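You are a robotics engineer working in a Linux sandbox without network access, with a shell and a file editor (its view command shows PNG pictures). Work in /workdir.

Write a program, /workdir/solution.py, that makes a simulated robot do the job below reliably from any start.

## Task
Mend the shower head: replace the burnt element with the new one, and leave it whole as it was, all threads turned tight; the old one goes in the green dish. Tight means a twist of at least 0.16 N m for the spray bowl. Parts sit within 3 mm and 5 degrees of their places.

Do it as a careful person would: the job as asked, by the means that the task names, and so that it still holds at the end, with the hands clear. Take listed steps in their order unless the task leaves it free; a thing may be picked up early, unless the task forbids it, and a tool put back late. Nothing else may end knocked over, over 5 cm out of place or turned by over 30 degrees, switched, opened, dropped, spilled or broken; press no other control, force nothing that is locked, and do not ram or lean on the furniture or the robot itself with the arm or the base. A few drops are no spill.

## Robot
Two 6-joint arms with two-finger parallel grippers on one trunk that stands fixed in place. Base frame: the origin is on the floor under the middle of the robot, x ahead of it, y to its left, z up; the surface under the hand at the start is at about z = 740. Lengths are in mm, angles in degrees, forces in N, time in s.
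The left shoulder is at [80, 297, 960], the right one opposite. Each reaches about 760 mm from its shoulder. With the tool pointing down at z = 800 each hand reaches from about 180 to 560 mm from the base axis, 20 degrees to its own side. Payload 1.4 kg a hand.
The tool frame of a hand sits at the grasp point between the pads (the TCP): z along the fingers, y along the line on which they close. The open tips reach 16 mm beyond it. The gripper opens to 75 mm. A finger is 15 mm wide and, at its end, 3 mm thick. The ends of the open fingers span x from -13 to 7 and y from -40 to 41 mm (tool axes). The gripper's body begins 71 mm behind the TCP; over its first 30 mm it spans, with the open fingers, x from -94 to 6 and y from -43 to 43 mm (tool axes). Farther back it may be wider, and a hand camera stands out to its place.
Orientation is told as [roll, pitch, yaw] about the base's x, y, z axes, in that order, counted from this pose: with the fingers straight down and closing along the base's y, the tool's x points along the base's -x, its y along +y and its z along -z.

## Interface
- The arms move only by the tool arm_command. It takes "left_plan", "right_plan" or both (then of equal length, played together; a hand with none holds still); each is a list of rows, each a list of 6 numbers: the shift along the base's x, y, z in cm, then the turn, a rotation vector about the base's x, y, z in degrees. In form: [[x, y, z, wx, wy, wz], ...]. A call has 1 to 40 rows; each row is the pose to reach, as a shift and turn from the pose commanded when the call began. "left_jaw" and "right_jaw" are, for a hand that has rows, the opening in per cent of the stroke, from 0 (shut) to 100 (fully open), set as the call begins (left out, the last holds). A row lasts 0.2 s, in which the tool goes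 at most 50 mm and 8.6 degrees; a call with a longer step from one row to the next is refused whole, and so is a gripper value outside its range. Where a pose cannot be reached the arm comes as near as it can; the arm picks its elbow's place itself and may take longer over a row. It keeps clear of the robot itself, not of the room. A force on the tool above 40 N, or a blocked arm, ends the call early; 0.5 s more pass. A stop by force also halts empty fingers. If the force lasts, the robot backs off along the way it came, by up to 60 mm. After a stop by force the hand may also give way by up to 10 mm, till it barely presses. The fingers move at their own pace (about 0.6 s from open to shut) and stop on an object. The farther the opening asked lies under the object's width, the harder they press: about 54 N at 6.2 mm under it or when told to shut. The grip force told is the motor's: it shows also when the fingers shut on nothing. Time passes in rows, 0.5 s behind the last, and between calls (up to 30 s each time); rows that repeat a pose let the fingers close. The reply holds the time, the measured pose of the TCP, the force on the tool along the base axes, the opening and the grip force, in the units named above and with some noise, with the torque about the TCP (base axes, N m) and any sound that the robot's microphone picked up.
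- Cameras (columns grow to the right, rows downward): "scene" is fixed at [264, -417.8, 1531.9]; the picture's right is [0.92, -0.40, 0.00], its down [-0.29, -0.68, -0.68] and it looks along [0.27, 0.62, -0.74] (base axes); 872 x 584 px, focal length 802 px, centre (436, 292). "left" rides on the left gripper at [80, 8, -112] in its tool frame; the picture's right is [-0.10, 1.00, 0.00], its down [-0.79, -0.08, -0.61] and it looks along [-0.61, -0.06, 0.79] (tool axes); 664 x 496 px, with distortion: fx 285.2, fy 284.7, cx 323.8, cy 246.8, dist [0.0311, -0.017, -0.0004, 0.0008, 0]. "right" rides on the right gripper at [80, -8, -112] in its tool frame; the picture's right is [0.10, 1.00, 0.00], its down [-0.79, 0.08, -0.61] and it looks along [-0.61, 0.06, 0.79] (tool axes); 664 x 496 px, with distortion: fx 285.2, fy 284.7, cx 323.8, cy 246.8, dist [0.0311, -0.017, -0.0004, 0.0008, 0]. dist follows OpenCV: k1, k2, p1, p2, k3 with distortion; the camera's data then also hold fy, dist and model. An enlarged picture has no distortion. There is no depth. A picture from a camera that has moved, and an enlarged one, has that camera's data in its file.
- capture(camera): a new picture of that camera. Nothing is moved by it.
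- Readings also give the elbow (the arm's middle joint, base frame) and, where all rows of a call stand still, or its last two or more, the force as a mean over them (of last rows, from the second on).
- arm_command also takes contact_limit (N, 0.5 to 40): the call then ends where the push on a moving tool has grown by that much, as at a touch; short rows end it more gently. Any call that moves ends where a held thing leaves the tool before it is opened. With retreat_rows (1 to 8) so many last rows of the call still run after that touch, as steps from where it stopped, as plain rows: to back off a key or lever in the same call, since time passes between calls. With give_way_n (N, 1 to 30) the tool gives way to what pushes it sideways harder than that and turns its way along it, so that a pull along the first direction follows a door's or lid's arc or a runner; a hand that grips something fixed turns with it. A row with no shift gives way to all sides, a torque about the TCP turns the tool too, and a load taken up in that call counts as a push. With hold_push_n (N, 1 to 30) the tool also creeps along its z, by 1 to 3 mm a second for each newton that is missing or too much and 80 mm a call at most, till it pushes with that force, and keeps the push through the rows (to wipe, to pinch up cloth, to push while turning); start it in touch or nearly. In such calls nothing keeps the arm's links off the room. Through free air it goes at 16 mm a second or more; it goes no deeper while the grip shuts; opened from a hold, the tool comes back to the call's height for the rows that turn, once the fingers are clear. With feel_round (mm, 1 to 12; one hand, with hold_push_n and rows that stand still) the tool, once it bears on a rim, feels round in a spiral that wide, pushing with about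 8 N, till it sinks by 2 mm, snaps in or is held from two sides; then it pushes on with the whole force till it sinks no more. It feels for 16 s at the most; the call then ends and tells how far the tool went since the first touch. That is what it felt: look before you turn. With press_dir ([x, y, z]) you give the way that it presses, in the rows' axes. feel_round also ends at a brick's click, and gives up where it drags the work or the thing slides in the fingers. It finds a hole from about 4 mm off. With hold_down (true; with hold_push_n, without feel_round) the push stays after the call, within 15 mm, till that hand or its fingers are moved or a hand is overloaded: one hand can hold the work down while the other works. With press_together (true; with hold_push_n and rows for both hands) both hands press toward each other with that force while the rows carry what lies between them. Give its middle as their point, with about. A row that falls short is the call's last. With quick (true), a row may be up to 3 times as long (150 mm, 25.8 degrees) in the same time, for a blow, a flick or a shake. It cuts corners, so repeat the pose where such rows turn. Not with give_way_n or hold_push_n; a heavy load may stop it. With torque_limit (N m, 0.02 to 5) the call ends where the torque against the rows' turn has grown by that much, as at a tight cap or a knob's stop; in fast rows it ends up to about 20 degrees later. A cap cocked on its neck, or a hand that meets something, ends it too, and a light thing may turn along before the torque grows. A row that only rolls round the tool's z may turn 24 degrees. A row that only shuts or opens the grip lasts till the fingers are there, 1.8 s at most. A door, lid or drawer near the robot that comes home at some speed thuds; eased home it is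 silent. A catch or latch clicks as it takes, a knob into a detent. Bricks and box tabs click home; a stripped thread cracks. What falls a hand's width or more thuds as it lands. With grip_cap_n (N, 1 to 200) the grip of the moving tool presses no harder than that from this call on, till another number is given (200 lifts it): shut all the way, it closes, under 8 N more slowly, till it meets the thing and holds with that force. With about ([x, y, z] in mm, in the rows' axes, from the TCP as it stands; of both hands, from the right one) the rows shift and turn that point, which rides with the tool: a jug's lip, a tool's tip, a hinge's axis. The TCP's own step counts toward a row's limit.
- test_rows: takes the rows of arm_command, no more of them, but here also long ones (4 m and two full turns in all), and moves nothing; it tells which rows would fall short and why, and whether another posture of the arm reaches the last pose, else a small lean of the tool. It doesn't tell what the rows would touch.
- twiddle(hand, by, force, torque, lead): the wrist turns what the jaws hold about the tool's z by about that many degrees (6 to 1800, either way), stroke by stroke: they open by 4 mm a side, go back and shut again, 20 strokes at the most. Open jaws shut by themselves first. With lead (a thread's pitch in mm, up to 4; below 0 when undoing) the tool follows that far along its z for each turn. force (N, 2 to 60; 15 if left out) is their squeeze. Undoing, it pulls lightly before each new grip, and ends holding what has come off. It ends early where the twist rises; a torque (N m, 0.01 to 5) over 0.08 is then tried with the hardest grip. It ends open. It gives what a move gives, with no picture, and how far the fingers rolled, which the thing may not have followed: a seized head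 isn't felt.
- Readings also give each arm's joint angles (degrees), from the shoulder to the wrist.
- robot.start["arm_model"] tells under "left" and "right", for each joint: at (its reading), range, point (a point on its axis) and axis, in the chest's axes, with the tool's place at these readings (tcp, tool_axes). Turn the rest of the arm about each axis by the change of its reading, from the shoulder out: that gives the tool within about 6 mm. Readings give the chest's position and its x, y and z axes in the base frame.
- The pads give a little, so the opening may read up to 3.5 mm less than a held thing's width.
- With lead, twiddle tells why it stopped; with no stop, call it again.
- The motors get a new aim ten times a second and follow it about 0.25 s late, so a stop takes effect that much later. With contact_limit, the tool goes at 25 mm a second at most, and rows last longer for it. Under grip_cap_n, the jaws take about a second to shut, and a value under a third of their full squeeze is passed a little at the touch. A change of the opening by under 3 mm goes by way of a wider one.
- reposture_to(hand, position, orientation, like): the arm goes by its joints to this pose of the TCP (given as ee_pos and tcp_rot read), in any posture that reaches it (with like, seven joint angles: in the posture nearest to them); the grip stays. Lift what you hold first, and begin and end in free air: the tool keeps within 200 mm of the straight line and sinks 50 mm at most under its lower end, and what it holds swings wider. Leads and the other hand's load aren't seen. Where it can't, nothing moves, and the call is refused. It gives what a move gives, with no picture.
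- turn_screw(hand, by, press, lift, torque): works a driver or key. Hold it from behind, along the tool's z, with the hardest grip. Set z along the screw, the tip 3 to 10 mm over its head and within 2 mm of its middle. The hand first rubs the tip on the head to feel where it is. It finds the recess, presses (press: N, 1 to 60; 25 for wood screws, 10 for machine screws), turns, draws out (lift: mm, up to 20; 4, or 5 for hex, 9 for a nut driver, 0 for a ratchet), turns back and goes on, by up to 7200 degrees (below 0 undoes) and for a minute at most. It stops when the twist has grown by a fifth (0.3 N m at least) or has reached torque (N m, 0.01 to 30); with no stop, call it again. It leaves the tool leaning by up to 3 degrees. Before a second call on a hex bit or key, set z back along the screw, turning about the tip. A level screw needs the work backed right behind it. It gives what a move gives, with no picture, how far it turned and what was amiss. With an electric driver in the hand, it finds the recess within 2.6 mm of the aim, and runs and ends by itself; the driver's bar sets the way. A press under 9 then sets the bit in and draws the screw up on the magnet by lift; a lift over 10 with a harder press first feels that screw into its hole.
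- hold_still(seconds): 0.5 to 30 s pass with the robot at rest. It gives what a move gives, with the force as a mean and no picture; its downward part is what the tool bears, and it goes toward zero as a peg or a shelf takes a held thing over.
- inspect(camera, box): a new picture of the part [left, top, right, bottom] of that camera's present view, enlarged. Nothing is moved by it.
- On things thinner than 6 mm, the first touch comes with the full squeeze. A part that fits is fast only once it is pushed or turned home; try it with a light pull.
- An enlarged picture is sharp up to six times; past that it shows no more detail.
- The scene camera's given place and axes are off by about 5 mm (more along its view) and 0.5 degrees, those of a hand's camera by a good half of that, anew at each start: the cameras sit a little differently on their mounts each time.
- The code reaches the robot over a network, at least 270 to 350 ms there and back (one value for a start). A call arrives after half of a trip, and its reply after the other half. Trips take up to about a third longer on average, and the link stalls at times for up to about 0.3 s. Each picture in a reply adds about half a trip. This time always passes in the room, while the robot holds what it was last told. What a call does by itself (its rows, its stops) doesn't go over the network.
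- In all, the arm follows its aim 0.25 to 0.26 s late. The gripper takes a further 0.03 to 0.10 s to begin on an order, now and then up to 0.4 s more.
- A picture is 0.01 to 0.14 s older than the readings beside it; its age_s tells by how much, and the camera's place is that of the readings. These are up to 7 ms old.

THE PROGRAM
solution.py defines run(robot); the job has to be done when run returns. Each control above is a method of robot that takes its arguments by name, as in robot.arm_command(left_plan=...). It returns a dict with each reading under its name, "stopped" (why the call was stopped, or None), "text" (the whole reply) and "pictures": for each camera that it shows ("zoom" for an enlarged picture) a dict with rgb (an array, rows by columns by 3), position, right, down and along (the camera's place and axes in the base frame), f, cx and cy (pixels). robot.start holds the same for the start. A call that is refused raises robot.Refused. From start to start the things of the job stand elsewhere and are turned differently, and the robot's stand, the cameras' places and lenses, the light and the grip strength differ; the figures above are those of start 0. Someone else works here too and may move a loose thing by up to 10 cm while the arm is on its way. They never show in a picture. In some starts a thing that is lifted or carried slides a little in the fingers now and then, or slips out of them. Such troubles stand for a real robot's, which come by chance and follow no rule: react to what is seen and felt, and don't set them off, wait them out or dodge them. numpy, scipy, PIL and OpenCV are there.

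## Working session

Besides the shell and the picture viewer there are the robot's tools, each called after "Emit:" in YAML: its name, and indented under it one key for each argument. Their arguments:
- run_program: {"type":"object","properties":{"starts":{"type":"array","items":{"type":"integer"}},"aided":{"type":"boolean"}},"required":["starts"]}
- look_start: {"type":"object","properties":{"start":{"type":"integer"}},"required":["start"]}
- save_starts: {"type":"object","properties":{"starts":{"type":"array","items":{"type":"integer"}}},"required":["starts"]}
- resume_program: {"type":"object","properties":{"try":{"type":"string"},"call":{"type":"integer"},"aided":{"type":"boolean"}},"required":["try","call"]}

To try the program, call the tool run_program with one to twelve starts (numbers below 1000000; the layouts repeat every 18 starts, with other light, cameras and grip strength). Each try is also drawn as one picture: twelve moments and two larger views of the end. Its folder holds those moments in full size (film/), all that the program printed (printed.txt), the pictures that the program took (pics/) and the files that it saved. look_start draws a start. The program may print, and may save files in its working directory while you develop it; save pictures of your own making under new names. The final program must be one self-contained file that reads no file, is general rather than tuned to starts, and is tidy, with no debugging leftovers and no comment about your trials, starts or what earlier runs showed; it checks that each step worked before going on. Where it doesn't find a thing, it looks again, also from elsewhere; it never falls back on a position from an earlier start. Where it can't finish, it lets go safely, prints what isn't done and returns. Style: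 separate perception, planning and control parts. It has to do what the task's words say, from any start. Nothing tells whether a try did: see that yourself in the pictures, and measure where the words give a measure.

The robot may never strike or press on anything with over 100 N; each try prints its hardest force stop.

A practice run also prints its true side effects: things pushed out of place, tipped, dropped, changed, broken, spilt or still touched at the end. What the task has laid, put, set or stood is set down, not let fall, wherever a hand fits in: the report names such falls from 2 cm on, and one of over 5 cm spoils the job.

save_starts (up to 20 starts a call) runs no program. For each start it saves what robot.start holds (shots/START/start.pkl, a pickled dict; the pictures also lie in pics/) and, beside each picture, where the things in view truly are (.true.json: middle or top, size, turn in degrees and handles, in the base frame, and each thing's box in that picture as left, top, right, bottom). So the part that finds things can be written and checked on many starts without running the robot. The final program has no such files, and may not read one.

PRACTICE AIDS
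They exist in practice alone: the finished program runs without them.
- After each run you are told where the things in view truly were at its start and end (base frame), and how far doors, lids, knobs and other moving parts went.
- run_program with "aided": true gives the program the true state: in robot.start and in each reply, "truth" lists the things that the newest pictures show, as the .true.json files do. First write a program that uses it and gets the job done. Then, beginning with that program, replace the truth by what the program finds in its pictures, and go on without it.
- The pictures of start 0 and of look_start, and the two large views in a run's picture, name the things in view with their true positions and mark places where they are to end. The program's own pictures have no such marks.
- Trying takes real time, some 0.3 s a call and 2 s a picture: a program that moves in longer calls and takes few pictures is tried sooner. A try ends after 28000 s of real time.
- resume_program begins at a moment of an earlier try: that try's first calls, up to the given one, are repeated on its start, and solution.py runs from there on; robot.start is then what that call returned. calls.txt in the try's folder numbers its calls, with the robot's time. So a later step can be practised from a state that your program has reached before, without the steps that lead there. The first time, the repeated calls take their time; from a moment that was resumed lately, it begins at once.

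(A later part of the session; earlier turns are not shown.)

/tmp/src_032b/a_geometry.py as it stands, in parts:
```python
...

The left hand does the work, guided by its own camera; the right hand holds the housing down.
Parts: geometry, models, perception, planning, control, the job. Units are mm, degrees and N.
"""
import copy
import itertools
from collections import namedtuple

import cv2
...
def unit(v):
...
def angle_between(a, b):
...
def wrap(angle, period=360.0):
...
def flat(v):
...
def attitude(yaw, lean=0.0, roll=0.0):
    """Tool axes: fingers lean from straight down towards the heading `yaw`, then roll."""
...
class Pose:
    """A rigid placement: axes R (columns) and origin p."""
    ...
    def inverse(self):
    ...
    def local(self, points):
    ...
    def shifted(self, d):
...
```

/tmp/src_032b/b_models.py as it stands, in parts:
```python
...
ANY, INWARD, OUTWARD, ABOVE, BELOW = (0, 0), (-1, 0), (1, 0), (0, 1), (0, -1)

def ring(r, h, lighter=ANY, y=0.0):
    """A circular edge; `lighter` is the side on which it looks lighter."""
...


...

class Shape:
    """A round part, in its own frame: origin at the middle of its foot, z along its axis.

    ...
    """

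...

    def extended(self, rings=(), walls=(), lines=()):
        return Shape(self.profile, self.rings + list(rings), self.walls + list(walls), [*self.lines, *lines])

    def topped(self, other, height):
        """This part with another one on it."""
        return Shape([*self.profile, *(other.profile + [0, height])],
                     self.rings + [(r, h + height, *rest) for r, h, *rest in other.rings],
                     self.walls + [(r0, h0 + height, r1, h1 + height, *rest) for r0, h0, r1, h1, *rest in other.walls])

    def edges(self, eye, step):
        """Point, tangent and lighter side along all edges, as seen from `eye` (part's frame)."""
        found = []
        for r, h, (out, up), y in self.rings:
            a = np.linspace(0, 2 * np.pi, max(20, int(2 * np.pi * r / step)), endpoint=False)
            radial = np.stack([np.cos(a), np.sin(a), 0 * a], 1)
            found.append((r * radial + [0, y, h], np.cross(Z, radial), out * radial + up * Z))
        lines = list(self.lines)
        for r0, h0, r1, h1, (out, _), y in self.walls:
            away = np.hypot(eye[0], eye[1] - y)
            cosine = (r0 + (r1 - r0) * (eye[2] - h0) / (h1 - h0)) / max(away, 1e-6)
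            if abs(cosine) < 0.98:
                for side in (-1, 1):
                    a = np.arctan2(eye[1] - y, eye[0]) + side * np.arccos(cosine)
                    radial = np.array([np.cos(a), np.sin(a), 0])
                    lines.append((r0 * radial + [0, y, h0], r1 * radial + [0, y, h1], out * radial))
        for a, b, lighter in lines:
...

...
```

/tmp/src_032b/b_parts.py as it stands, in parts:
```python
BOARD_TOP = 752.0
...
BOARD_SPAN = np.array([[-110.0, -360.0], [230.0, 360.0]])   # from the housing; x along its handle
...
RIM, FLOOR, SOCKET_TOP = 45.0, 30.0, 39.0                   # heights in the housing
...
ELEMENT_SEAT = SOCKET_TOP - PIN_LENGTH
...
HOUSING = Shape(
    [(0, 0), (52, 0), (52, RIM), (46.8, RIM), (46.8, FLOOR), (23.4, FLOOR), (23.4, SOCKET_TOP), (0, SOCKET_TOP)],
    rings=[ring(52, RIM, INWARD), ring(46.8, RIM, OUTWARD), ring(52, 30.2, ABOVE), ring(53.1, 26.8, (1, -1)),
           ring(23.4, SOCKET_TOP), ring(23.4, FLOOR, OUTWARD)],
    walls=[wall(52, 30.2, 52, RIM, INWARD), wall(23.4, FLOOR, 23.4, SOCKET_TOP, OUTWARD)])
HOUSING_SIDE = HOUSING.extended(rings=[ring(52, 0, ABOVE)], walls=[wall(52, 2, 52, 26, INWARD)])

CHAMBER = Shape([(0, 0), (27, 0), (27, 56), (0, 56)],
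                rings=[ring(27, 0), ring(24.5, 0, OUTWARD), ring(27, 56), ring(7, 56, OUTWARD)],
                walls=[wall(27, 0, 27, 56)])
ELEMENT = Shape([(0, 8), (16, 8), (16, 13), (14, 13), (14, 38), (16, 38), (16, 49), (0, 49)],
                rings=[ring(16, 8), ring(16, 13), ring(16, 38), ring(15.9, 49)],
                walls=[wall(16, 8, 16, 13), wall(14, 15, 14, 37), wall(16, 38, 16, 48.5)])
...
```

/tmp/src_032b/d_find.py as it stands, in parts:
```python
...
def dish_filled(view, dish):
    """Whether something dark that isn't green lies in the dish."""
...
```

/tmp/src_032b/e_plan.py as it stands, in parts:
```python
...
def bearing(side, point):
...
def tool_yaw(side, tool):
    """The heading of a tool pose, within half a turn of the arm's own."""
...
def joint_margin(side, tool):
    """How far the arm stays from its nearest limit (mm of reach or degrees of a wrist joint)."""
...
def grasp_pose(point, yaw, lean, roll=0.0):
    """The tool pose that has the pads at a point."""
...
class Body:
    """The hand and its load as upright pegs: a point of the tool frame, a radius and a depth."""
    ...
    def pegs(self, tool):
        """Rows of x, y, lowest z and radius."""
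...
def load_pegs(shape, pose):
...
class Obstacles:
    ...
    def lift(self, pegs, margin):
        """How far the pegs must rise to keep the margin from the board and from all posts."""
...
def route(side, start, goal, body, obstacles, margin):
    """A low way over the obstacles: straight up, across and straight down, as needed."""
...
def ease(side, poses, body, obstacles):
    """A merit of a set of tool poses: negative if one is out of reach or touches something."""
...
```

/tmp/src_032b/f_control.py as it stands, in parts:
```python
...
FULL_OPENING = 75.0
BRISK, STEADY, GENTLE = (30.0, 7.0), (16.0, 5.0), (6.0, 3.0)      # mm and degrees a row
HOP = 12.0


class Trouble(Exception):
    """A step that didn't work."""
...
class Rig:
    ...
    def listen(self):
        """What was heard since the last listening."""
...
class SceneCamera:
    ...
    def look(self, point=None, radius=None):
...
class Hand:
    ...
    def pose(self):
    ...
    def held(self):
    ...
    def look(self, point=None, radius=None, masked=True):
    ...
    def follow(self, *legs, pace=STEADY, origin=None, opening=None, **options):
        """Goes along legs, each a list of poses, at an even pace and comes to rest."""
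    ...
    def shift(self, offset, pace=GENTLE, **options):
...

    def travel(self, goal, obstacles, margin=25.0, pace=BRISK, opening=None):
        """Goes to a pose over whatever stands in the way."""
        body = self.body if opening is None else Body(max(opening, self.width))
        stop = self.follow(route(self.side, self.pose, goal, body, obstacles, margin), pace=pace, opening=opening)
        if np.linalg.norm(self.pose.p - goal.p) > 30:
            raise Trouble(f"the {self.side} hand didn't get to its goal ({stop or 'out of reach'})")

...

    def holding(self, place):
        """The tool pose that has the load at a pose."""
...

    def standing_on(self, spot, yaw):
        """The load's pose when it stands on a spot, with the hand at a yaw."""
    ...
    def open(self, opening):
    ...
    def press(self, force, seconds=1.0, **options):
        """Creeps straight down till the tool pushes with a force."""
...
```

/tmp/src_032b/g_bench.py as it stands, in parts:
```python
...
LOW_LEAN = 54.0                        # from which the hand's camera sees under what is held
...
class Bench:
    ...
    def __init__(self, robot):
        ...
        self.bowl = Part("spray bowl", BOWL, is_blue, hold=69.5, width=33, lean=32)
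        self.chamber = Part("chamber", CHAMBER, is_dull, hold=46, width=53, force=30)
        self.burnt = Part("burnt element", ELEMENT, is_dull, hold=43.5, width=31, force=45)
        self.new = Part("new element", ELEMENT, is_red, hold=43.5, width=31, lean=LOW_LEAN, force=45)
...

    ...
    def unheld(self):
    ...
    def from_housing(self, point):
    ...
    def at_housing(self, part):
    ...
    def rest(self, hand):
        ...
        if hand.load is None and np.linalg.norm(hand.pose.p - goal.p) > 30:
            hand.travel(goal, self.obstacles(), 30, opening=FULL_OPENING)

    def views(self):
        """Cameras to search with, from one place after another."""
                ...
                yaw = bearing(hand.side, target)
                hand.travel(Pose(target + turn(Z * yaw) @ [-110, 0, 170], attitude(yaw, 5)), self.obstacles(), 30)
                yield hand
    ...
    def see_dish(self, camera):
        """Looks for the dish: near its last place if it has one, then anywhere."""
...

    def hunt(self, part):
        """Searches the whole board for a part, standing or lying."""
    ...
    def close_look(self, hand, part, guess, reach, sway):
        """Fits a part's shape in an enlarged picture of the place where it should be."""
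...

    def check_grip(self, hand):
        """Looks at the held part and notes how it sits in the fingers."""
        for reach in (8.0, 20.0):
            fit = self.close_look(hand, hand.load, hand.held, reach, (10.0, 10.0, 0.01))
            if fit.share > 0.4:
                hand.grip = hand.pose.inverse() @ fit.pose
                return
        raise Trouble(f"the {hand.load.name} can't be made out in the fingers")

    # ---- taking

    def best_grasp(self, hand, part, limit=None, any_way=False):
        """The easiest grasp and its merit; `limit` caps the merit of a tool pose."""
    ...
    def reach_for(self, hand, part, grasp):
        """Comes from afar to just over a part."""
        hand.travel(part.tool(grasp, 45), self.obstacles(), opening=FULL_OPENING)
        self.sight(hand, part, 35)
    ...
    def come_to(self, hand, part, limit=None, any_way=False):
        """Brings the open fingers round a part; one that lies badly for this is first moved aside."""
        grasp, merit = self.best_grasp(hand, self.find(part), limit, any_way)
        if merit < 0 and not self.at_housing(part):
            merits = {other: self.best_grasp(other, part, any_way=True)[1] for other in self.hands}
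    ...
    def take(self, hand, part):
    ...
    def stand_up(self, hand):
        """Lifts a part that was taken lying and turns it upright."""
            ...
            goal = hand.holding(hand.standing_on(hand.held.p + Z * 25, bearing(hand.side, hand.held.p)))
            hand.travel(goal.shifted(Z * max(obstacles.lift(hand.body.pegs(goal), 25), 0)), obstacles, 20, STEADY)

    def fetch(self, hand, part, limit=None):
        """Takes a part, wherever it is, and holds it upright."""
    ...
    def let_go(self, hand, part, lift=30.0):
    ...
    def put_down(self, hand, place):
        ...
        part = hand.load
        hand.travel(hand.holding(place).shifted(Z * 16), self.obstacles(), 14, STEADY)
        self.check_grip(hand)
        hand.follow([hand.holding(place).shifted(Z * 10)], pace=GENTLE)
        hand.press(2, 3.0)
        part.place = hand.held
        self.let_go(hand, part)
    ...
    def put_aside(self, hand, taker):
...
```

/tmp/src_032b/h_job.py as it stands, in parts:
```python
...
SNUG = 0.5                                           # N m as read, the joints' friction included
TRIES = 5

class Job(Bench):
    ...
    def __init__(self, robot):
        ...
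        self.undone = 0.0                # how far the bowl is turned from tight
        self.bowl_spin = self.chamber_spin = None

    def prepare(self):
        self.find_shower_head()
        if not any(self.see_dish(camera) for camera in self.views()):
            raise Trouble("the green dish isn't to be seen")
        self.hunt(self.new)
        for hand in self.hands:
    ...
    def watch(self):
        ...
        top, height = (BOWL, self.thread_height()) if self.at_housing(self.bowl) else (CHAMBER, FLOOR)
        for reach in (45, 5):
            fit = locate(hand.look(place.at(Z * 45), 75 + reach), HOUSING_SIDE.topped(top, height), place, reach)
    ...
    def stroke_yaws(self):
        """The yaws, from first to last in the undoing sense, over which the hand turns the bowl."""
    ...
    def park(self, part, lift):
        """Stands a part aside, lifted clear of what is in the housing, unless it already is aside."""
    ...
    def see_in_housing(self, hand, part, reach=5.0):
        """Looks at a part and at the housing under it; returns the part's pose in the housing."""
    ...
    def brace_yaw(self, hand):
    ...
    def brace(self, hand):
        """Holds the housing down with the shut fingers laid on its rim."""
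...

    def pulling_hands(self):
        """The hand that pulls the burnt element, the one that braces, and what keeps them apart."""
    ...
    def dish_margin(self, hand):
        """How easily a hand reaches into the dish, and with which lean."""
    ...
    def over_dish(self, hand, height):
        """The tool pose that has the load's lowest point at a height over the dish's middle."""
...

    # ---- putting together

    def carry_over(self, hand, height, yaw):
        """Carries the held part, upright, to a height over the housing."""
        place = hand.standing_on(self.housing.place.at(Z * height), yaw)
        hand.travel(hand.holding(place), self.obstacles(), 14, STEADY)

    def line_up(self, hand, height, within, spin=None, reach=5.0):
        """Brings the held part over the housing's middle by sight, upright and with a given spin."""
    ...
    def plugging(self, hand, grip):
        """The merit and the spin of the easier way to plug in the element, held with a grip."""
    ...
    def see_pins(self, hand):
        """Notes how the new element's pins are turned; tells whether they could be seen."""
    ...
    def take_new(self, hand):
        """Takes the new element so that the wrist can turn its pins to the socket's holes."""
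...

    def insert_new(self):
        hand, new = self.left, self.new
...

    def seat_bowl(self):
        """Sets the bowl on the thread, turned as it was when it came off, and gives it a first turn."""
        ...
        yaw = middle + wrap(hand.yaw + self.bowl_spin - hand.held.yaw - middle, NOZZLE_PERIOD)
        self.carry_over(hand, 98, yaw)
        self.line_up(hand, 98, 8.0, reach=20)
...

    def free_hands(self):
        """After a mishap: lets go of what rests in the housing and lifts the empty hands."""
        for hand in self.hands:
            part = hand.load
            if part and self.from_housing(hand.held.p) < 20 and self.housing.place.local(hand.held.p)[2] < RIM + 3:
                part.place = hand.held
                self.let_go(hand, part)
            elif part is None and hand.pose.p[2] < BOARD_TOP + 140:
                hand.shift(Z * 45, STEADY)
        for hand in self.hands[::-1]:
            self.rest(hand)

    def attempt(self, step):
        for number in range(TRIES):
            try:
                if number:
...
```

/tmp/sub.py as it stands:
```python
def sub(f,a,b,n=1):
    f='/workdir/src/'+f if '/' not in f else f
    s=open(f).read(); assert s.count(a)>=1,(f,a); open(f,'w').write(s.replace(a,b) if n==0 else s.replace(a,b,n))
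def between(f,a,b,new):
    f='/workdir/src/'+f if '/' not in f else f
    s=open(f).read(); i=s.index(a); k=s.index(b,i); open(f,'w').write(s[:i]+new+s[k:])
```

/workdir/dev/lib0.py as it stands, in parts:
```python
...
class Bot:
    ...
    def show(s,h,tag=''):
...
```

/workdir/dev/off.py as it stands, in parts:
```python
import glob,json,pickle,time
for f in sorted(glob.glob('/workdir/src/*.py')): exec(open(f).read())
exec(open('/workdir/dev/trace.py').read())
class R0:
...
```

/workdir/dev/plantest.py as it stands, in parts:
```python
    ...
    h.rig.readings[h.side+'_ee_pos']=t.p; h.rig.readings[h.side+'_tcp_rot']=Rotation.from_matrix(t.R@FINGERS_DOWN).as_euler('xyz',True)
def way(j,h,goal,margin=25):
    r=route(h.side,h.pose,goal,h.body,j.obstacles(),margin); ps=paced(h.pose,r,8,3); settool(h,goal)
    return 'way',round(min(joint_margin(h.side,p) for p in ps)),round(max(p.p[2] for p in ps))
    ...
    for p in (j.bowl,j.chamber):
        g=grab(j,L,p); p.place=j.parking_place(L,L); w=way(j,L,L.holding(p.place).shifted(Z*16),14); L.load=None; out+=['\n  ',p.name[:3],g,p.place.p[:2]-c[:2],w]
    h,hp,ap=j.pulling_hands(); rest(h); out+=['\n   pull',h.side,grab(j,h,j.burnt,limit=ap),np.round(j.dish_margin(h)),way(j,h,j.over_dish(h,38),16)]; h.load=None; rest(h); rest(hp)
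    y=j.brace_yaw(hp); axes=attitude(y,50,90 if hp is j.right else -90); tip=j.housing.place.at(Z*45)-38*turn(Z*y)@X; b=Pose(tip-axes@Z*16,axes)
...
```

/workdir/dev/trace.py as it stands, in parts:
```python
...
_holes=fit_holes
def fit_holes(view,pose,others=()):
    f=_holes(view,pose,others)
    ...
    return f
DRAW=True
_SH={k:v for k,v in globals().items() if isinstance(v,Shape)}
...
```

```bash
cd /workdir; cat > /tmp/e.py <<'EOF'
exec(open('/tmp/sub.py').read())
# ---- models tidy
between('b_models.py','def ring(','class Shape:','''def ring(r, h, lighter=ANY):
    """A circular edge; `lighter` is the side on which it looks lighter."""
    return r, h, lighter


def wall(r0, h0, r1, h1, lighter=ANY):
    """A round wall, of which the two sides of the outline show."""
    return r0, h0, r1, h1, lighter


''')
between('b_models.py','    def extended(','    def edges(','''    def topped(self, other, height):
        """This part with another one on it."""
        return Shape([*self.profile, *(other.profile + [0, height])],
                     self.rings + [ring(r, h + height, lighter) for r, h, lighter in other.rings],
                     self.walls + [wall(r0, h0 + height, r1, h1 + height, lighter)
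                                   for r0, h0, r1, h1, lighter in other.walls])

''')
sub('b_models.py','for r, h, (out, up), y in self.rings:','for r, h, (out, up) in self.rings:')
sub('b_models.py','r * radial + [0, y, h]','r * radial + h * Z')
sub('b_models.py','''        for r0, h0, r1, h1, (out, _), y in self.walls:
            away = np.hypot(eye[0], eye[1] - y)
            cosine = (r0 + (r1 - r0) * (eye[2] - h0) / (h1 - h0)) / max(away, 1e-6)''','''        for r0, h0, r1, h1, (out, _) in self.walls:
            cosine = (r0 + (r1 - r0) * (eye[2] - h0) / (h1 - h0)) / max(np.hypot(*eye[:2]), 1e-6)''')
sub('b_models.py','np.arctan2(eye[1] - y, eye[0])','np.arctan2(eye[1], eye[0])')
sub('b_models.py','(r0 * radial + [0, y, h0], r1 * radial + [0, y, h1], out * radial)','(r0 * radial + h0 * Z, r1 * radial + h1 * Z, out * radial)')
sub('b_parts.py','HOUSING_SIDE = HOUSING.extended(rings=[ring(52, 0, ABOVE)], walls=[wall(52, 2, 52, 26, INWARD)])',
 'HOUSING_SIDE = Shape(HOUSING.profile, HOUSING.rings + [ring(52, 0, ABOVE)],\n                     HOUSING.walls + [wall(52, 2, 52, 26, INWARD)])')
sub('a_geometry.py','import itertools\n','import itertools\nimport re\n')
sub('a_geometry.py','The left hand does the work, guided by its own camera; the right hand holds the housing down.\n',
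 'The left hand does the work, guided by its own camera, while the right camera watches the thread.\nFor pulling the burnt element, one hand holds the housing down.\n')

# ---- control
sub('f_control.py','HOP = 12.0\n','HOP = 12.0\nHEADROOM = 28.0                        # under what is carried, which may slide down in the fingers\n')
sub('f_control.py','def travel(self, goal, obstacles, margin=25.0, pace=BRISK, opening=None):\n        """Goes to a pose over whatever stands in the way."""',
 'def travel(self, goal, obstacles, opening=None):\n        """Goes to a pose over whatever stands in the way."""')
sub('f_control.py','''        stop = self.follow(route(self.side, self.pose, goal, body, obstacles, margin), pace=pace, opening=opening)
''','''        way = route(self.side, self.pose, goal, body, obstacles, HEADROOM)
        stop = self.follow(way, pace=STEADY if self.load else BRISK, opening=opening)
''')
sub('f_control.py','''    def holding(self, place):''','''    def holding(self, place):''')

# ---- bench
sub('g_bench.py','is_dull, hold=46, width=53','is_dull, hold=38, width=53')
sub('g_bench.py','hold=43.5','hold=38',0)
sub('g_bench.py','self.obstacles(), 30, opening=FULL_OPENING)','self.obstacles(), FULL_OPENING)')
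sub('g_bench.py','attitude(yaw, 5)), self.obstacles(), 30)','attitude(yaw, 5)), self.obstacles())')
sub('g_bench.py','self.obstacles(), opening=FULL_OPENING)','self.obstacles(), FULL_OPENING)')
between('g_bench.py','    def check_grip(','    # ---- taking','''    def check_grip(self, hand):
        """Looks at the held part and notes how it sits in the fingers; tells whether it could be seen."""
        best = Fit(None)
        for reach in (8.0, 24.0):
            if best.share < 0.62:
                fit = self.close_look(hand, hand.load, hand.held, reach, (10.0, 10.0, 0.01))
                best = max(best, Fit(fit.pose and hand.pose.inverse() @ fit.pose, fit.share), key=lambda fit: fit.share)
        if best.share > 0.4:
            hand.grip = best.pose
        return best.share > 0.4

''')
sub('g_bench.py','Fit(fit.pose and hand.pose.inverse() @ fit.pose, fit.share)','Fit(hand.pose.inverse() @ fit.pose, fit.share)')
sub('g_bench.py','if merit < 0 and not self.at_housing(part):','if merit < 0 and (part.place.lying or not self.at_housing(part)):')
sub('g_bench.py','hand.travel(goal.shifted(Z * max(obstacles.lift(hand.body.pegs(goal), 25), 0)), obstacles, 20, STEADY)',
 'hand.travel(goal.shifted(Z * max(obstacles.lift(hand.body.pegs(goal), HEADROOM), 0)), obstacles)')
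sub('g_bench.py','''        hand.travel(hand.holding(place).shifted(Z * 16), self.obstacles(), 14, STEADY)
        self.check_grip(hand)
        hand.follow([hand.holding(place).shifted(Z * 10)], pace=GENTLE)
        hand.press(2, 3.0)
''','''        hand.travel(hand.holding(place).shifted(Z * HEADROOM), self.obstacles())
        if self.check_grip(hand):
            hand.follow([hand.holding(place).shifted(Z * 12)], pace=GENTLE)
        hand.press(2, 3.6)
''')
sub('g_bench.py','''    def hunt(self, part):''','''    def camera_on_dish(self):
        for camera in self.views():
            if self.see_dish(camera):
                return camera
        raise Trouble("the green dish isn't to be seen")

    def hunt(self, part):''')

# ---- job
sub('h_job.py','TRIES = 5','TRIES = 8')
sub('h_job.py','''        self.bowl_spin = self.chamber_spin = None
''','''        self.bowl_spin = self.chamber_spin = None
        self.latched = True              # whether the socket's catch holds an element
''')
sub('h_job.py','''        if not any(self.see_dish(camera) for camera in self.views()):
            raise Trouble("the green dish isn't to be seen")
''','''        self.camera_on_dish()
''')
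sub('h_job.py','for reach in (45, 5):','for reach in (75, 5):')
sub('h_job.py','''            self.check_grip(hand)
            part.place = hand.held
''','''            if not self.check_grip(hand):
                raise Trouble(f"the {part.name} can't be made out in the fingers")
            part.place = hand.held
''')
between('h_job.py','    def pulling_hands(','    # ---- putting together','''    def catch_holds(self):
        """Whether the socket holds an element: its catch snaps as it takes and pops as it lets go."""
        for sound in re.findall("snap|pop", self.rig.listen()):
            self.latched = sound == "snap"
        return self.latched

    def housing_follows(self, hand):
        """Looks whether the housing has come up with the lifted element; if so, sets it down again."""
        self.housing.place = Pose(hand.held.p - Z * (ELEMENT_SEAT + PULL / 2), self.housing.place.R)
        self.latched = self.see_in_housing(hand, hand.load, PULL).p[2] < SOCKET_TOP + 2
        if self.latched:
            hand.shift(-Z * PULL)
            self.housing.place = Pose(hand.held.p - Z * ELEMENT_SEAT, self.housing.place.R)
        return self.latched

    def pulling_hands(self):
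        """The hand that pulls the burnt element, the one that braces, and what keeps them apart."""
        plans = []
        for hand, helper, sense in ((self.left, self.right, -1), (self.right, self.left, 1)):
            def apart(tool, hand=hand, helper=helper, sense=sense):
                return sense * (tool_yaw(hand.side, tool) - self.brace_yaw(helper)) - 74
            grasp, merit = self.best_grasp(hand, self.burnt, apart)
            grip = self.burnt.tool(grasp).inverse() @ self.burnt.place
            plans.append((min(merit, self.into_dish(hand, grip)[0] - 2), hand, helper, apart))
        return max(plans, key=lambda plan: plan[0])[1:]

    def pull_burnt(self):
        hand, helper, apart = self.pulling_hands()
        self.rest(hand)
        self.brace(helper)
        self.fetch(hand, self.burnt, apart)
        hand.shift(Z * PULL)
        if self.catch_holds() and self.housing_follows(hand):
            raise Trouble("the burnt element doesn't come out")
        hand.shift(Z * 10)
        helper.shift(Z * 45, STEADY)
        self.rest(helper)

    def into_dish(self, hand, grip):
        """The merit and the tool pose of the best way to set the burnt element into the dish.

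        It can't stand on its pins, so it goes in slanting, with room to lie down across the
        middle; where the dish juts out over the board's edge, it goes on the board's side.
        """
        at = self.housing.place.local(self.dish.p)[:2]
        inward = np.clip(np.clip(at, BOARD_SPAN[0] + 30, BOARD_SPAN[1] - 30) - at, -12, 12)
        middle = self.dish.p + self.housing.place.R @ [*inward, 0]
        body, obstacles, plans = Body(self.burnt.opening), self.obstacles(self.burnt), []
        for yaw, lean, roll in itertools.product((-20, 0, 20), range(10, 61, 5), (-40, -20, 0, 20, 40)):
            tool = Pose(R=attitude(bearing(hand.side, middle) + yaw, lean, roll))
            place = tool @ grip
            foot = middle - 0.8 * min(place.tilt, 28) * unit(flat(place.axis))
            tool = tool.shifted(foot - place.p + Z * (place.p[2] - load_pegs(ELEMENT, place)[:, 2].min()))
            merit = ease(hand.side, [tool.shifted(Z * lift) for lift in (12, 45)], body, obstacles)
            neat = min(place.tilt, 30) / 8 - max(np.linalg.norm(foot - self.dish.p) - 26, 0)
            plans.append((merit + 0.5 * np.sign(merit) * 8 + neat - (abs(yaw) + abs(roll)) / 40, merit, tool))
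        return max(plans, key=lambda plan: plan[0])[1:]

    def lay_in_dish(self, hand):
        for _ in range(4):
            aimed, (merit, tool) = self.dish, self.into_dish(hand, hand.grip)
            if merit < 0:
                self.put_aside(hand, self.left if hand is self.right else self.right)
                raise Trouble("the dish is out of this hand's reach")
            hand.travel(tool.shifted(Z * (18 + HEADROOM)), self.obstacles())
            if not self.see_dish(hand):
                hand.shift(Z * 50 - 70 * unit(flat(hand.pose.axis)), STEADY)
                if not (self.see_dish(hand) or self.see_dish(self.scene)):
                    raise Trouble("the green dish isn't to be seen")
            elif np.linalg.norm(self.dish.p - aimed.p) < 25:
                hand.follow([tool.shifted(self.dish.p - aimed.p + Z * 24)], pace=GENTLE)
                hand.press(2, 3.6)
                self.burnt.place = hand.held
                self.let_go(hand, self.burnt, 50)
                return
        raise Trouble("the hand doesn't get over the dish")

    def burnt_in_dish(self):
        """Looks into the dish; if the burnt element isn't there, looks where else it is."""
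        if dish_filled(self.camera_on_dish().look(self.dish.p, 90), self.dish):
            self.burnt.place, self.burnt.missing = Pose(self.dish.p), False
            return True
        self.hunt(self.burnt)
        return np.abs(self.dish.local(self.burnt.middle)[:2]).max() < 45

    def discard_burnt(self):
        burnt = self.burnt
        if self.catch_holds():
            self.pull_burnt()
        elif burnt in self.unheld():
            if self.burnt_in_dish():
                return
            point = self.dish.p + Z * burnt.hold
            hand = max(self.hands, key=lambda hand: joint_margin(
                hand.side, grasp_pose(point, bearing(hand.side, point), LOW_LEAN)) + 20 * (hand is self.left))
            self.come_to(hand, burnt, any_way=True)
            self.take(hand, burnt)
        self.lay_in_dish(self.left if self.left.load else self.right)
        if not self.burnt_in_dish():
            raise Trouble("the burnt element isn't in the dish")

''')
sub('h_job.py','TRIES = 8','PULL = 28.0                                          # what draws an element clear of the socket\nTRIES = 8')
sub('h_job.py','''    def carry_over(self, hand, height, yaw):
        """Carries the held part, upright, to a height over the housing."""
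        place = hand.standing_on(self.housing.place.at(Z * height), yaw)
        hand.travel(hand.holding(place), self.obstacles(), 14, STEADY)
''','''    def carry_over(self, hand, top, yaw):
        """Carries the held part, upright, to over the housing, whose contents end at `top`."""
        place = hand.standing_on(self.housing.place.at(Z * (top + HEADROOM)), yaw)
        hand.travel(hand.holding(place), self.obstacles())
''')
between('h_job.py','    def insert_new(','    def seat_bowl(','''    def clicks_in(self, hand):
        """Lines the new element's pins up with the holes and presses it home; lifts it off if it misses."""
        self.line_up(hand, SOCKET_TOP + 4, 0.9, self.plugging(hand, hand.grip)[1])
        for force in (4, 7):
            hand.press(force, 2.0)
            if self.catch_holds():
                return True
        hand.shift(Z * PULL)
        return self.housing_follows(hand)

    def insert_new(self):
        hand, new = self.left, self.new
        if self.catch_holds():
            return
        if hand.load is None:
            self.take_new(hand)
        self.stand_up(hand)
        spin = self.plugging(hand, hand.grip)[1]
        self.carry_over(hand, RIM, hand.yaw + wrap(self.housing.place.yaw + spin - hand.held.yaw))
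        self.line_up(hand, 60, 4.0, reach=30)
        if not self.see_pins(hand):
            raise Trouble("the new element's pins can't be made out")
        self.housing.place = fit_holes(hand.look(self.housing.place.at(Z * SOCKET_TOP), 28), self.housing.place)
        if not any(self.clicks_in(hand) for _ in range(3)):
            raise Trouble("the new element doesn't click in")
        new.place, new.missing = hand.held, False
        self.let_go(hand, new)
        if not (self.seated(hand, new, ELEMENT_SEAT) and self.catch_holds()):
            raise Trouble("the new element doesn't sit right")

    def seated(self, hand, part, height):
        seen = self.see_in_housing(hand, part, 8)
        return np.linalg.norm(seen.p - Z * height) < 3 and seen.tilt < 4

    def check_catch(self):
        if not self.catch_holds():
            self.new.missing = True
            raise Trouble("the new element has come out of its socket")

    def refit_chamber(self):
        hand, chamber = self.left, self.chamber
        if not self.catch_holds():
            self.park(chamber, 66)
            self.insert_new()
        self.fetch(hand, chamber)
        ahead = bearing(hand.side, self.housing.place.p)
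        yaw = hand.yaw + wrap(self.chamber_spin - hand.held.yaw)
        self.carry_over(hand, ELEMENT_SEAT + ELEMENT.height, yaw if abs(yaw - ahead) < 60 else ahead)
        self.check_catch()
        self.line_up(hand, 92, 3.0, reach=25)
        self.line_up(hand, SOCKET_TOP + 4, 0.9)
        hand.press(3, 2.0)
        self.check_catch()
        if self.see_in_housing(hand, chamber).p[2] > FLOOR + 2.5:
            hand.shift(Z * 60)
            raise Trouble("the chamber doesn't go down over the socket")
        self.let_go(hand, chamber)
        if not self.seated(hand, chamber, FLOOR):
            raise Trouble("the chamber doesn't sit right")

''')
sub('h_job.py','self.carry_over(hand, 98, yaw)','self.carry_over(hand, FLOOR + CHAMBER.height, yaw)')
between('h_job.py','    def free_hands(','    def attempt(','''    def free_hands(self):
        """After a mishap: lets go of what the housing holds fast and takes the empty hands away."""
        for hand in self.hands:
            part = hand.load
            if part is None:
                if hand.pose.p[2] < BOARD_TOP + 140:
                    hand.shift(Z * 45, STEADY)
            elif self.from_housing(hand.held.p) < 45 and self.housing.place.local(hand.held.p)[2] < RIM + 3:
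                if part is self.bowl or (part.shape is ELEMENT and self.catch_holds()):
                    part.place = hand.held
                    self.let_go(hand, part)
        for hand in self.hands[::-1]:
            self.rest(hand)

''')
# ---- dev trace
s=open('/workdir/dev/trace.py').read()
a=s.index('def fit_holes'); b=s.index('DRAW=True')
s=s[:a]+'''def fit_holes(view,pose):
    f=_holes(view,pose)
    print(f"      holes yaw={f.yaw:.1f} from {pose.yaw:.1f}")
    return f
_log=open('log.txt','w',buffering=1) if 'R0' not in globals() and 'OFFLINE' not in globals() else None
_print=print
def print(*a):
    t=' '.join(map(str,a))
    if _log: _log.write(t+'\\n')
    if not _log or t.startswith(('Trouble','Not done','The shower','GAVE')): _print(f"{_T[0].n if _T[0] else ''} {t}")
'''+s[b:]
open('/workdir/dev/trace.py','w').write(s)
sub('/workdir/dev/off.py','import glob,','OFFLINE=True\nimport glob,')
EOF
python /tmp/e.py; grep -n "travel(" src/*.py
```

```text
src/f_control.py:166:    def travel(self, goal, obstacles, opening=None):
src/g_bench.py:117:            hand.travel(goal, self.obstacles(), FULL_OPENING)
src/g_bench.py:128:                hand.travel(Pose(target + turn(Z * yaw) @ [-110, 0, 170], attitude(yaw, 5)), self.obstacles())
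src/g_bench.py:245:        hand.travel(part.tool(grasp, 45), self.obstacles(), FULL_OPENING)
src/g_bench.py:274:            hand.travel(goal.shifted(Z * max(obstacles.lift(hand.body.pegs(goal), HEADROOM), 0)), obstacles)
src/g_bench.py:321:        hand.travel(hand.holding(place).shifted(Z * HEADROOM), self.obstacles())
src/h_job.py:38:        hand.travel(Pose(place.p + turn(Z * yaw) @ [-220, 0, 246], attitude(yaw, 36)), self.obstacles(), opening=0)
src/h_job.py:203:        hand.travel(over_rim(60), self.obstacles(), opening=0)
src/h_job.py:273:            hand.travel(tool.shifted(Z * (18 + HEADROOM)), self.obstacles())
src/h_job.py:315:        hand.travel(hand.holding(place), self.obstacles())
```

```bash
cd /workdir; cat > /tmp/e.py <<'EOF'
exec(open('/tmp/sub.py').read())
between('h_job.py','            neat = min(place.tilt','    def lay_in_dish','''            neat = (min(place.tilt, 30) / 8 - max(np.linalg.norm(foot - self.dish.p) - 26, 0)
                    - (abs(yaw) + abs(roll)) / 40)
            plans.append((merit > 0, merit + neat, merit, tool))
        return max(plans, key=lambda plan: plan[:2])[2:]

''')
between('h_job.py','            point = self.dish.p + Z * burnt.hold','            self.come_to(hand, burnt','''            grip = grasp_pose(Z * burnt.hold, 0, burnt.lean).inverse()
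            hand = self.left if self.into_dish(self.left, grip)[0] > 3 else self.right
''')
f='/workdir/dev/plantest.py'
sub(f,"def way(j,h,goal,margin=25):\n    r=route(h.side,h.pose,goal,h.body,j.obstacles(),margin)","def way(j,h,goal,margin=25):\n    r=route(h.side,h.pose,goal,h.body,j.obstacles(),HEADROOM)")
sub(f,"shifted(Z*16)","shifted(Z*HEADROOM)",0)
sub(f,"np.round(j.dish_margin(h)),way(j,h,j.over_dish(h,38),16)]; h.load=None","]; m,tl=j.into_dish(h,h.grip); pl=tl@h.grip; out+=['dish',round(m,1),'tilt',round(pl.tilt),'foot',pl.p-j.dish.p,'lean',round(angle_between(tl.axis,-Z)),'roll',round(float(tl.R[2,1]),2),way(j,h,tl.shifted(Z*46))]; h.load=None")
sub(f,"out+=['\\n   re',grab(j,L,j.chamber)]; L.load=None; j.chamber.place=None; out+=[grab(j,L,j.bowl)]",
 "ah=bearing('left',j.housing.place.p); out+=['\\n   re',grab(j,L,j.chamber),way(j,L,L.holding(L.standing_on(j.housing.place.at(Z*108),ah)))]; L.load=None; j.chamber.place=None; out+=[grab(j,L,j.bowl),way(j,L,L.holding(L.standing_on(j.housing.place.at(Z*114),j.stroke_yaws()[2])))]")
EOF
python /tmp/e.py; (python dev/plantest.py 0 1 2 3 4 5 6 7 8 > /tmp/p1.txt 2>&1 &  python dev/plantest.py 9 10 11 12 13 14 15 16 17 > /tmp/p2.txt 2>&1; wait); cat /tmp/p1.txt /tmp/p2.txt | sed 's/np.float64//g'
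```

```text
0 [525.0, 190.0] 
   spr (11.3, 0, (32, None), ('way', 18, 960)) [ 80. 240.] ('way', 41, 942) 
   cha (9.4, 0, (30, None), ('way', 50, 883)) [-40. 220.] ('way', 51, 905) 
   pull left (9.5, -15, (30, None), ('way', 18, 960)) dish 11.1 tilt 30 foot [ 17. -14.   8.] lean 60 roll 0.0 ('way', 57, 876) brace 42 10 
   new (9.3, 56, (54, None), ('way', 19, 960)) 
   plug 8.7 (9.0, 46, (54, None), ('way', 40, 842)) 
   re (11.3, 0, (30, None), ('way', 46, 853)) ('way', 51, 905) (11.3, 0, (32, None), ('way', 48, 905)) ('way', 46, 942) 5.8
1 [525.0, 140.0] 
   spr (11.3, 0, (32, None), ('way', 18, 960)) [ 80. 240.] ('way', 41, 942) 
   cha (9.4, 0, (30, None), ('way', 51, 883)) [-40. 220.] ('way', 50, 905) 
   pull left (9.5, -10, (30, None), ('way', 18, 960)) dish 11.0 tilt 30 foot [21. -9.  8.] lean 60 roll 0.0 ('way', 56, 871) brace 42 23 
   new (10.0, 0, (54, None), ('way', 18, 960)) 
   plug 9.7 (9.7, 0, (54, None), ('way', 58, 840)) 
   re (11.3, 0, (30, None), ('way', 58, 853)) ('way', 50, 905) (11.3, 0, (32, None), ('way', 49, 905)) ('way', 45, 942) 5.0
2 [525.0, 240.0] 
   spr (11.3, 0, (32, None), ('way', 18, 960)) [ 80. 240.] ('way', 40, 942) 
   cha (9.4, 0, (30, None), ('way', 38, 883)) [-40. 220.] ('way', 52, 905) 
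   pull left (9.5, -15, (30, None), ('way', 18, 960)) dish 11.1 tilt 30 foot [ 18. -13.   8.] lean 60 roll 0.0 ('way', 58, 871) brace 37 18 
   new (10.0, 5, (54, None), ('way', 19, 960)) 
   plug 5.4 (9.2, -25, (54, None), ('way', 39, 842)) 
   re (11.3, 0, (30, None), ('way', 48, 853)) ('way', 52, 905) (11.3, 0, (38, None), ('way', 52, 905)) ('way', 58, 942) 3.2
3 [525.0, 90.0] 
   spr (11.3, 0, (32, None), ('way', 18, 960)) [120. 220.] ('way', 29, 942) 
   cha (9.4, 0, (30, None), ('way', 27, 883)) [-20. 220.] ('way', 47, 905) 
   pull left (9.5, -10, (30, None), ('way', 18, 960)) dish 11.1 tilt 30 foot [ 20. -10.   8.] lean 60 roll 0.0 ('way', 54, 871) brace 43 26 
   new (11.3, 0, (54, None), ('way', 18, 960)) 
   plug 9.7 (9.7, 0, (54, None), ('way', 55, 840)) 
   re (11.3, 0, (30, None), ('way', 55, 853)) ('way', 47, 905) (11.3, 0, (38, None), ('way', 47, 905)) ('way', 54, 942) 3.4
4 [475.0, 140.0] 
   spr (11.3, 0, (32, None), ('way', 18, 960)) [120. 220.] ('way', 45, 942) 
   cha (9.4, 0, (30, None), ('way', 54, 883)) [-20. 220.] ('way', 54, 905) 
   pull left (9.5, -5, (30, None), ('way', 18, 960)) dish 11.1 tilt 30 foot [ 16. -16.   8.] lean 60 roll 0.0 ('way', 62, 876) brace 43 10 
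   new (9.7, 46, (54, None), ('way', 19, 960)) 
   plug 5.8 (9.2, -30, (54, None), ('way', 45, 848)) 
   re (11.3, 0, (30, None), ('way', 58, 853)) ('way', 54, 905) (11.3, 0, (32, None), ('way', 52, 905)) ('way', 49, 942) 4.0
5 [475.0, 240.0] 
   spr (11.3, 0, (32, None), ('way', 18, 960)) [120. 220.] ('way', 45, 942) 
   cha (9.4, 0, (30, None), ('way', 50, 883)) [-20. 220.] ('way', 56, 905) 
   pull left (9.5, -15, (30, None), ('way', 18, 960)) dish 11.1 tilt 30 foot [ 18. -14.   8.] lean 60 roll 0.0 ('way', 55, 871) brace 42 8 
   new (-25.2, 135, (54, None), ('way', -5, 960)) 
   any [(-32.0, 68, (135, (24.5)), ('way', -25, 960)), (7.2, -44, (-75, (24.5)), ('way', 18, 960))] 
   laid [405. 150. 768.] -138 65 ('way', 38, 851) (9.5, -112, (54, None), ('way', 14, 833)) up ('way', 25, 874) 
   plug 9.7 (9.5, -112, (54, None), ('way', 26, 865)) 
   re (11.3, 0, (30, None), ('way', 23, 854)) ('way', 56, 905) (11.3, 0, (32, None), ('way', 49, 905)) ('way', 51, 942) 7.6
6 [525.0, 240.0] 
   spr (11.3, 0, (32, None), ('way', 18, 960)) [ 80. 240.] ('way', 40, 942) 
   cha (9.4, 0, (30, None), ('way', 38, 883)) [-40. 220.] ('way', 52, 905) 
   pull left (9.5, -15, (30, None), ('way', 18, 960)) dish 11.1 tilt 30 foot [ 18. -13.   8.] lean 60 roll 0.0 ('way', 58, 876) brace 37 18 
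   new (10.0, 0, (54, None), ('way', 19, 960)) 
   plug 8.7 (9.5, 20, (54, None), ('way', 66, 848)) 
   re (11.3, 0, (30, None), ('way', 65, 868)) ('way', 52, 905) (11.3, 0, (38, None), ('way', 52, 905)) ('way', 58, 942) 3.7
7 [525.0, 140.0] 
   spr (11.3, 0, (32, None), ('way', 18, 960)) [ 80. 240.] ('way', 41, 942) 
   cha (9.4, 0, (30, None), ('way', 51, 883)) [-40. 220.] ('way', 50, 905) 
   pull left (9.5, -10, (30, None), ('way', 18, 960)) dish 11.1 tilt 30 foot [ 17. -15.   8.] lean 60 roll 0.0 ('way', 56, 871) brace 42 23 
   new (10.8, 46, (54, None), ('way', 19, 960)) 
   plug 9.4 (9.7, 51, (54, None), ('way', 41, 842)) 
   re (11.3, 0, (30, None), ('way', 41, 853)) ('way', 50, 905) (11.3, 0, (32, None), ('way', 49, 905)) ('way', 45, 942) 3.3
8 [525.0, 140.0] 
   spr (11.3, 0, (32, None), ('way', 18, 960)) [ 80. 240.] ('way', 41, 942) 
   cha (9.4, 0, (30, None), ('way', 51, 883)) [-40. 220.] ('way', 50, 905) 
   pull left (9.5, -10, (30, None), ('way', 18, 960)) dish 11.1 tilt 30 foot [ 16. -15.   8.] lean 60 roll 0.0 ('way', 56, 876) brace 42 21 
   new (10.2, 35, (54, None), ('way', 18, 960)) 
   plug 9.7 (9.7, 20, (54, None), ('way', 55, 842)) 
   re (11.3, 0, (30, None), ('way', 67, 854)) ('way', 50, 905) (11.3, 0, (32, None), ('way', 49, 905)) ('way', 45, 942) 4.1
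9 [475.0, 140.0] 
   spr (11.3, 0, (32, None), ('way', 18, 960)) [120. 220.] ('way', 45, 942) 
   cha (9.4, 0, (30, None), ('way', 54, 883)) [-20. 220.] ('way', 54, 905) 
   pull left (9.5, -5, (30, None), ('way', 18, 960)) dish 11.1 tilt 30 foot [ 16. -15.   8.] lean 60 roll 0.0 ('way', 62, 871) brace 43 20 
   new (10.7, 46, (54, None), ('way', 19, 960)) 
   plug 9.1 (9.7, 61, (54, None), ('way', 36, 842)) 
   re (11.3, 0, (30, None), ('way', 36, 853)) ('way', 54, 905) (11.3, 0, (32, None), ('way', 52, 905)) ('way', 49, 942) 5.3
10 [475.0, 190.0] 
   spr (11.3, 0, (32, None), ('way', 18, 960)) [120. 220.] ('way', 45, 942) 
   cha (9.4, 0, (30, None), ('way', 52, 883)) [-20. 220.] ('way', 56, 905) 
   pull left (9.5, -10, (30, None), ('way', 18, 960)) dish 11.1 tilt 30 foot [ 17. -15.   8.] lean 60 roll 0.0 ('way', 59, 876) brace 42 17 
   new (10.2, 35, (54, None), ('way', 18, 960)) 
   plug 9.0 (9.3, 40, (54, None), ('way', 50, 842)) 
   re (11.3, 0, (30, None), ('way', 50, 853)) ('way', 56, 905) (11.3, 0, (32, None), ('way', 51, 905)) ('way', 50, 942) 4.8
11 [525.0, 140.0] 
   spr (11.3, 0, (32, None), ('way', 18, 960)) [ 80. 240.] ('way', 41, 942) 
   cha (9.4, 0, (30, None), ('way', 51, 883)) [-40. 220.] ('way', 50, 905) 
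   pull left (9.5, -10, (30, None), ('way', 18, 960)) dish 11.1 tilt 30 foot [ 16. -15.   8.] lean 60 roll 0.0 ('way', 56, 876) brace 42 21 
   new (9.8, 0, (54, None), ('way', 18, 960)) 
   plug 6.3 (9.0, 20, (54, None), ('way', 68, 848)) 
   re (11.3, 0, (30, None), ('way', 67, 868)) ('way', 50, 905) (11.3, 0, (32, None), ('way', 49, 905)) ('way', 45, 942) 3.7
12 [475.0, 190.0] 
   spr (11.3, 0, (32, None), ('way', 18, 960)) [120. 220.] ('way', 45, 942) 
   cha (9.4, 0, (30, None), ('way', 52, 883)) [-20. 220.] ('way', 56, 905) 
   pull left (9.5, -10, (30, None), ('way', 18, 960)) dish 11.1 tilt 30 foot [ 17. -15.   8.] lean 60 roll 0.0 ('way', 59, 871) brace 42 12 
   new (-29.2, 152, (54, None), ('way', -23, 960)) 
   any [(-2.3, 76, (135, 38), ('way', 7, 960)), (9.6, -27, (-75, (24.5)), ('way', 18, 960))] 
   laid [405. 100. 768.] -130 80 ('way', 31, 851) (9.6, -97, (54, None), ('way', 9, 833)) up ('way', 18, 874) 
   plug 9.7 (9.6, -97, (54, None), ('way', 23, 865)) 
   re (11.3, 0, (30, None), ('way', 17, 854)) ('way', 56, 905) (11.3, 0, (32, None), ('way', 51, 905)) ('way', 50, 942) 4.5
13 [525.0, 140.0] 
   spr (11.3, 0, (32, None), ('way', 18, 960)) [ 80. 240.] ('way', 41, 942) 
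   cha (9.4, 0, (30, None), ('way', 51, 883)) [-40. 220.] ('way', 50, 905) 
   pull left (9.5, -10, (30, None), ('way', 18, 960)) dish 11.1 tilt 30 foot [21. -9.  8.] lean 60 roll 0.0 ('way', 56, 871) brace 42 15 
   new (11.3, 10, (54, None), ('way', 18, 960)) 
   plug 7.9 (9.7, -20, (54, None), ('way', 55, 842)) 
   re (11.3, 0, (30, None), ('way', 59, 853)) ('way', 50, 905) (11.3, 0, (32, None), ('way', 49, 905)) ('way', 45, 942) 4.0
14 [525.0, 40.0] 
   spr (11.3, 0, (32, None), ('way', 18, 960)) [ 80. 240.] ('way', 38, 942) 
   cha (9.4, 0, (30, None), ('way', 48, 883)) [-40. 280.] ('way', 43, 905) 
   pull right (9.6, 10, (36, None), ('way', 18, 960)) dish 10.6 tilt 24 foot [19.  3.  7.] lean 60 roll 0.0 ('way', 48, 871) brace 44 18 
   new (11.3, 0, (54, None), ('way', 18, 960)) 
   plug 9.4 (9.7, -5, (54, None), ('way', 60, 842)) 
   re (11.3, 0, (30, None), ('way', 60, 868)) ('way', 43, 905) (11.3, 0, (32, None), ('way', 43, 905)) ('way', 39, 942) 3.5
15 [475.0, 190.0] 
   spr (11.3, 0, (32, None), ('way', 18, 960)) [120. 220.] ('way', 45, 942) 
   cha (9.4, 0, (30, None), ('way', 52, 883)) [-20. 220.] ('way', 56, 905) 
   pull left (9.5, -10, (30, None), ('way', 18, 960)) dish 11.1 tilt 30 foot [ 17. -15.   8.] lean 60 roll 0.0 ('way', 59, 876) brace 42 17 
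   new (8.2, 0, (54, None), ('way', 19, 960)) 
   plug 9.7 (8.2, 0, (54, None), ('way', 56, 847)) 
   re (11.3, 0, (30, None), ('way', 56, 853)) ('way', 56, 905) (11.3, 0, (32, None), ('way', 51, 905)) ('way', 50, 942) 5.3
16 [475.0, 240.0] 
   spr (11.3, 0, (32, None), ('way', 18, 960)) [120. 220.] ('way', 45, 942) 
   cha (9.4, 0, (30, None), ('way', 50, 883)) [-20. 220.] ('way', 56, 905) 
   pull right (8.6, 10, (60, None), ('way', 18, 960)) dish 10.9 tilt 30 foot [ -2. -17.   8.] lean 30 roll 0.0 ('way', 41, 872) brace 44 7 
   new (8.3, -15, (54, None), ('way', 19, 960)) 
   plug 7.8 (8.2, -10, (54, None), ('way', 53, 848)) 
   re (11.3, 0, (30, None), ('way', 52, 853)) ('way', 56, 905) (11.3, 0, (32, None), ('way', 49, 905)) ('way', 51, 942) 5.4
17 [475.0, 190.0] 
   spr (11.3, 0, (32, None), ('way', 18, 960)) [120. 220.] ('way', 45, 942) 
   cha (9.4, 0, (30, None), ('way', 52, 883)) [-20. 220.] ('way', 56, 905) 
   pull left (9.5, -10, (30, None), ('way', 18, 960)) dish 11.0 tilt 20 foot [ 24. -11.   5.] lean 50 roll 0.0 ('way', 63, 875) brace 42 10 
   new (8.2, 0, (54, None), ('way', 19, 960)) 
   plug 9.7 (8.2, 0, (54, None), ('way', 52, 840)) 
   re (11.3, 0, (30, None), ('way', 52, 853)) ('way', 56, 905) (11.3, 0, (32, None), ('way', 51, 905)) ('way', 50, 942) 5.1
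```

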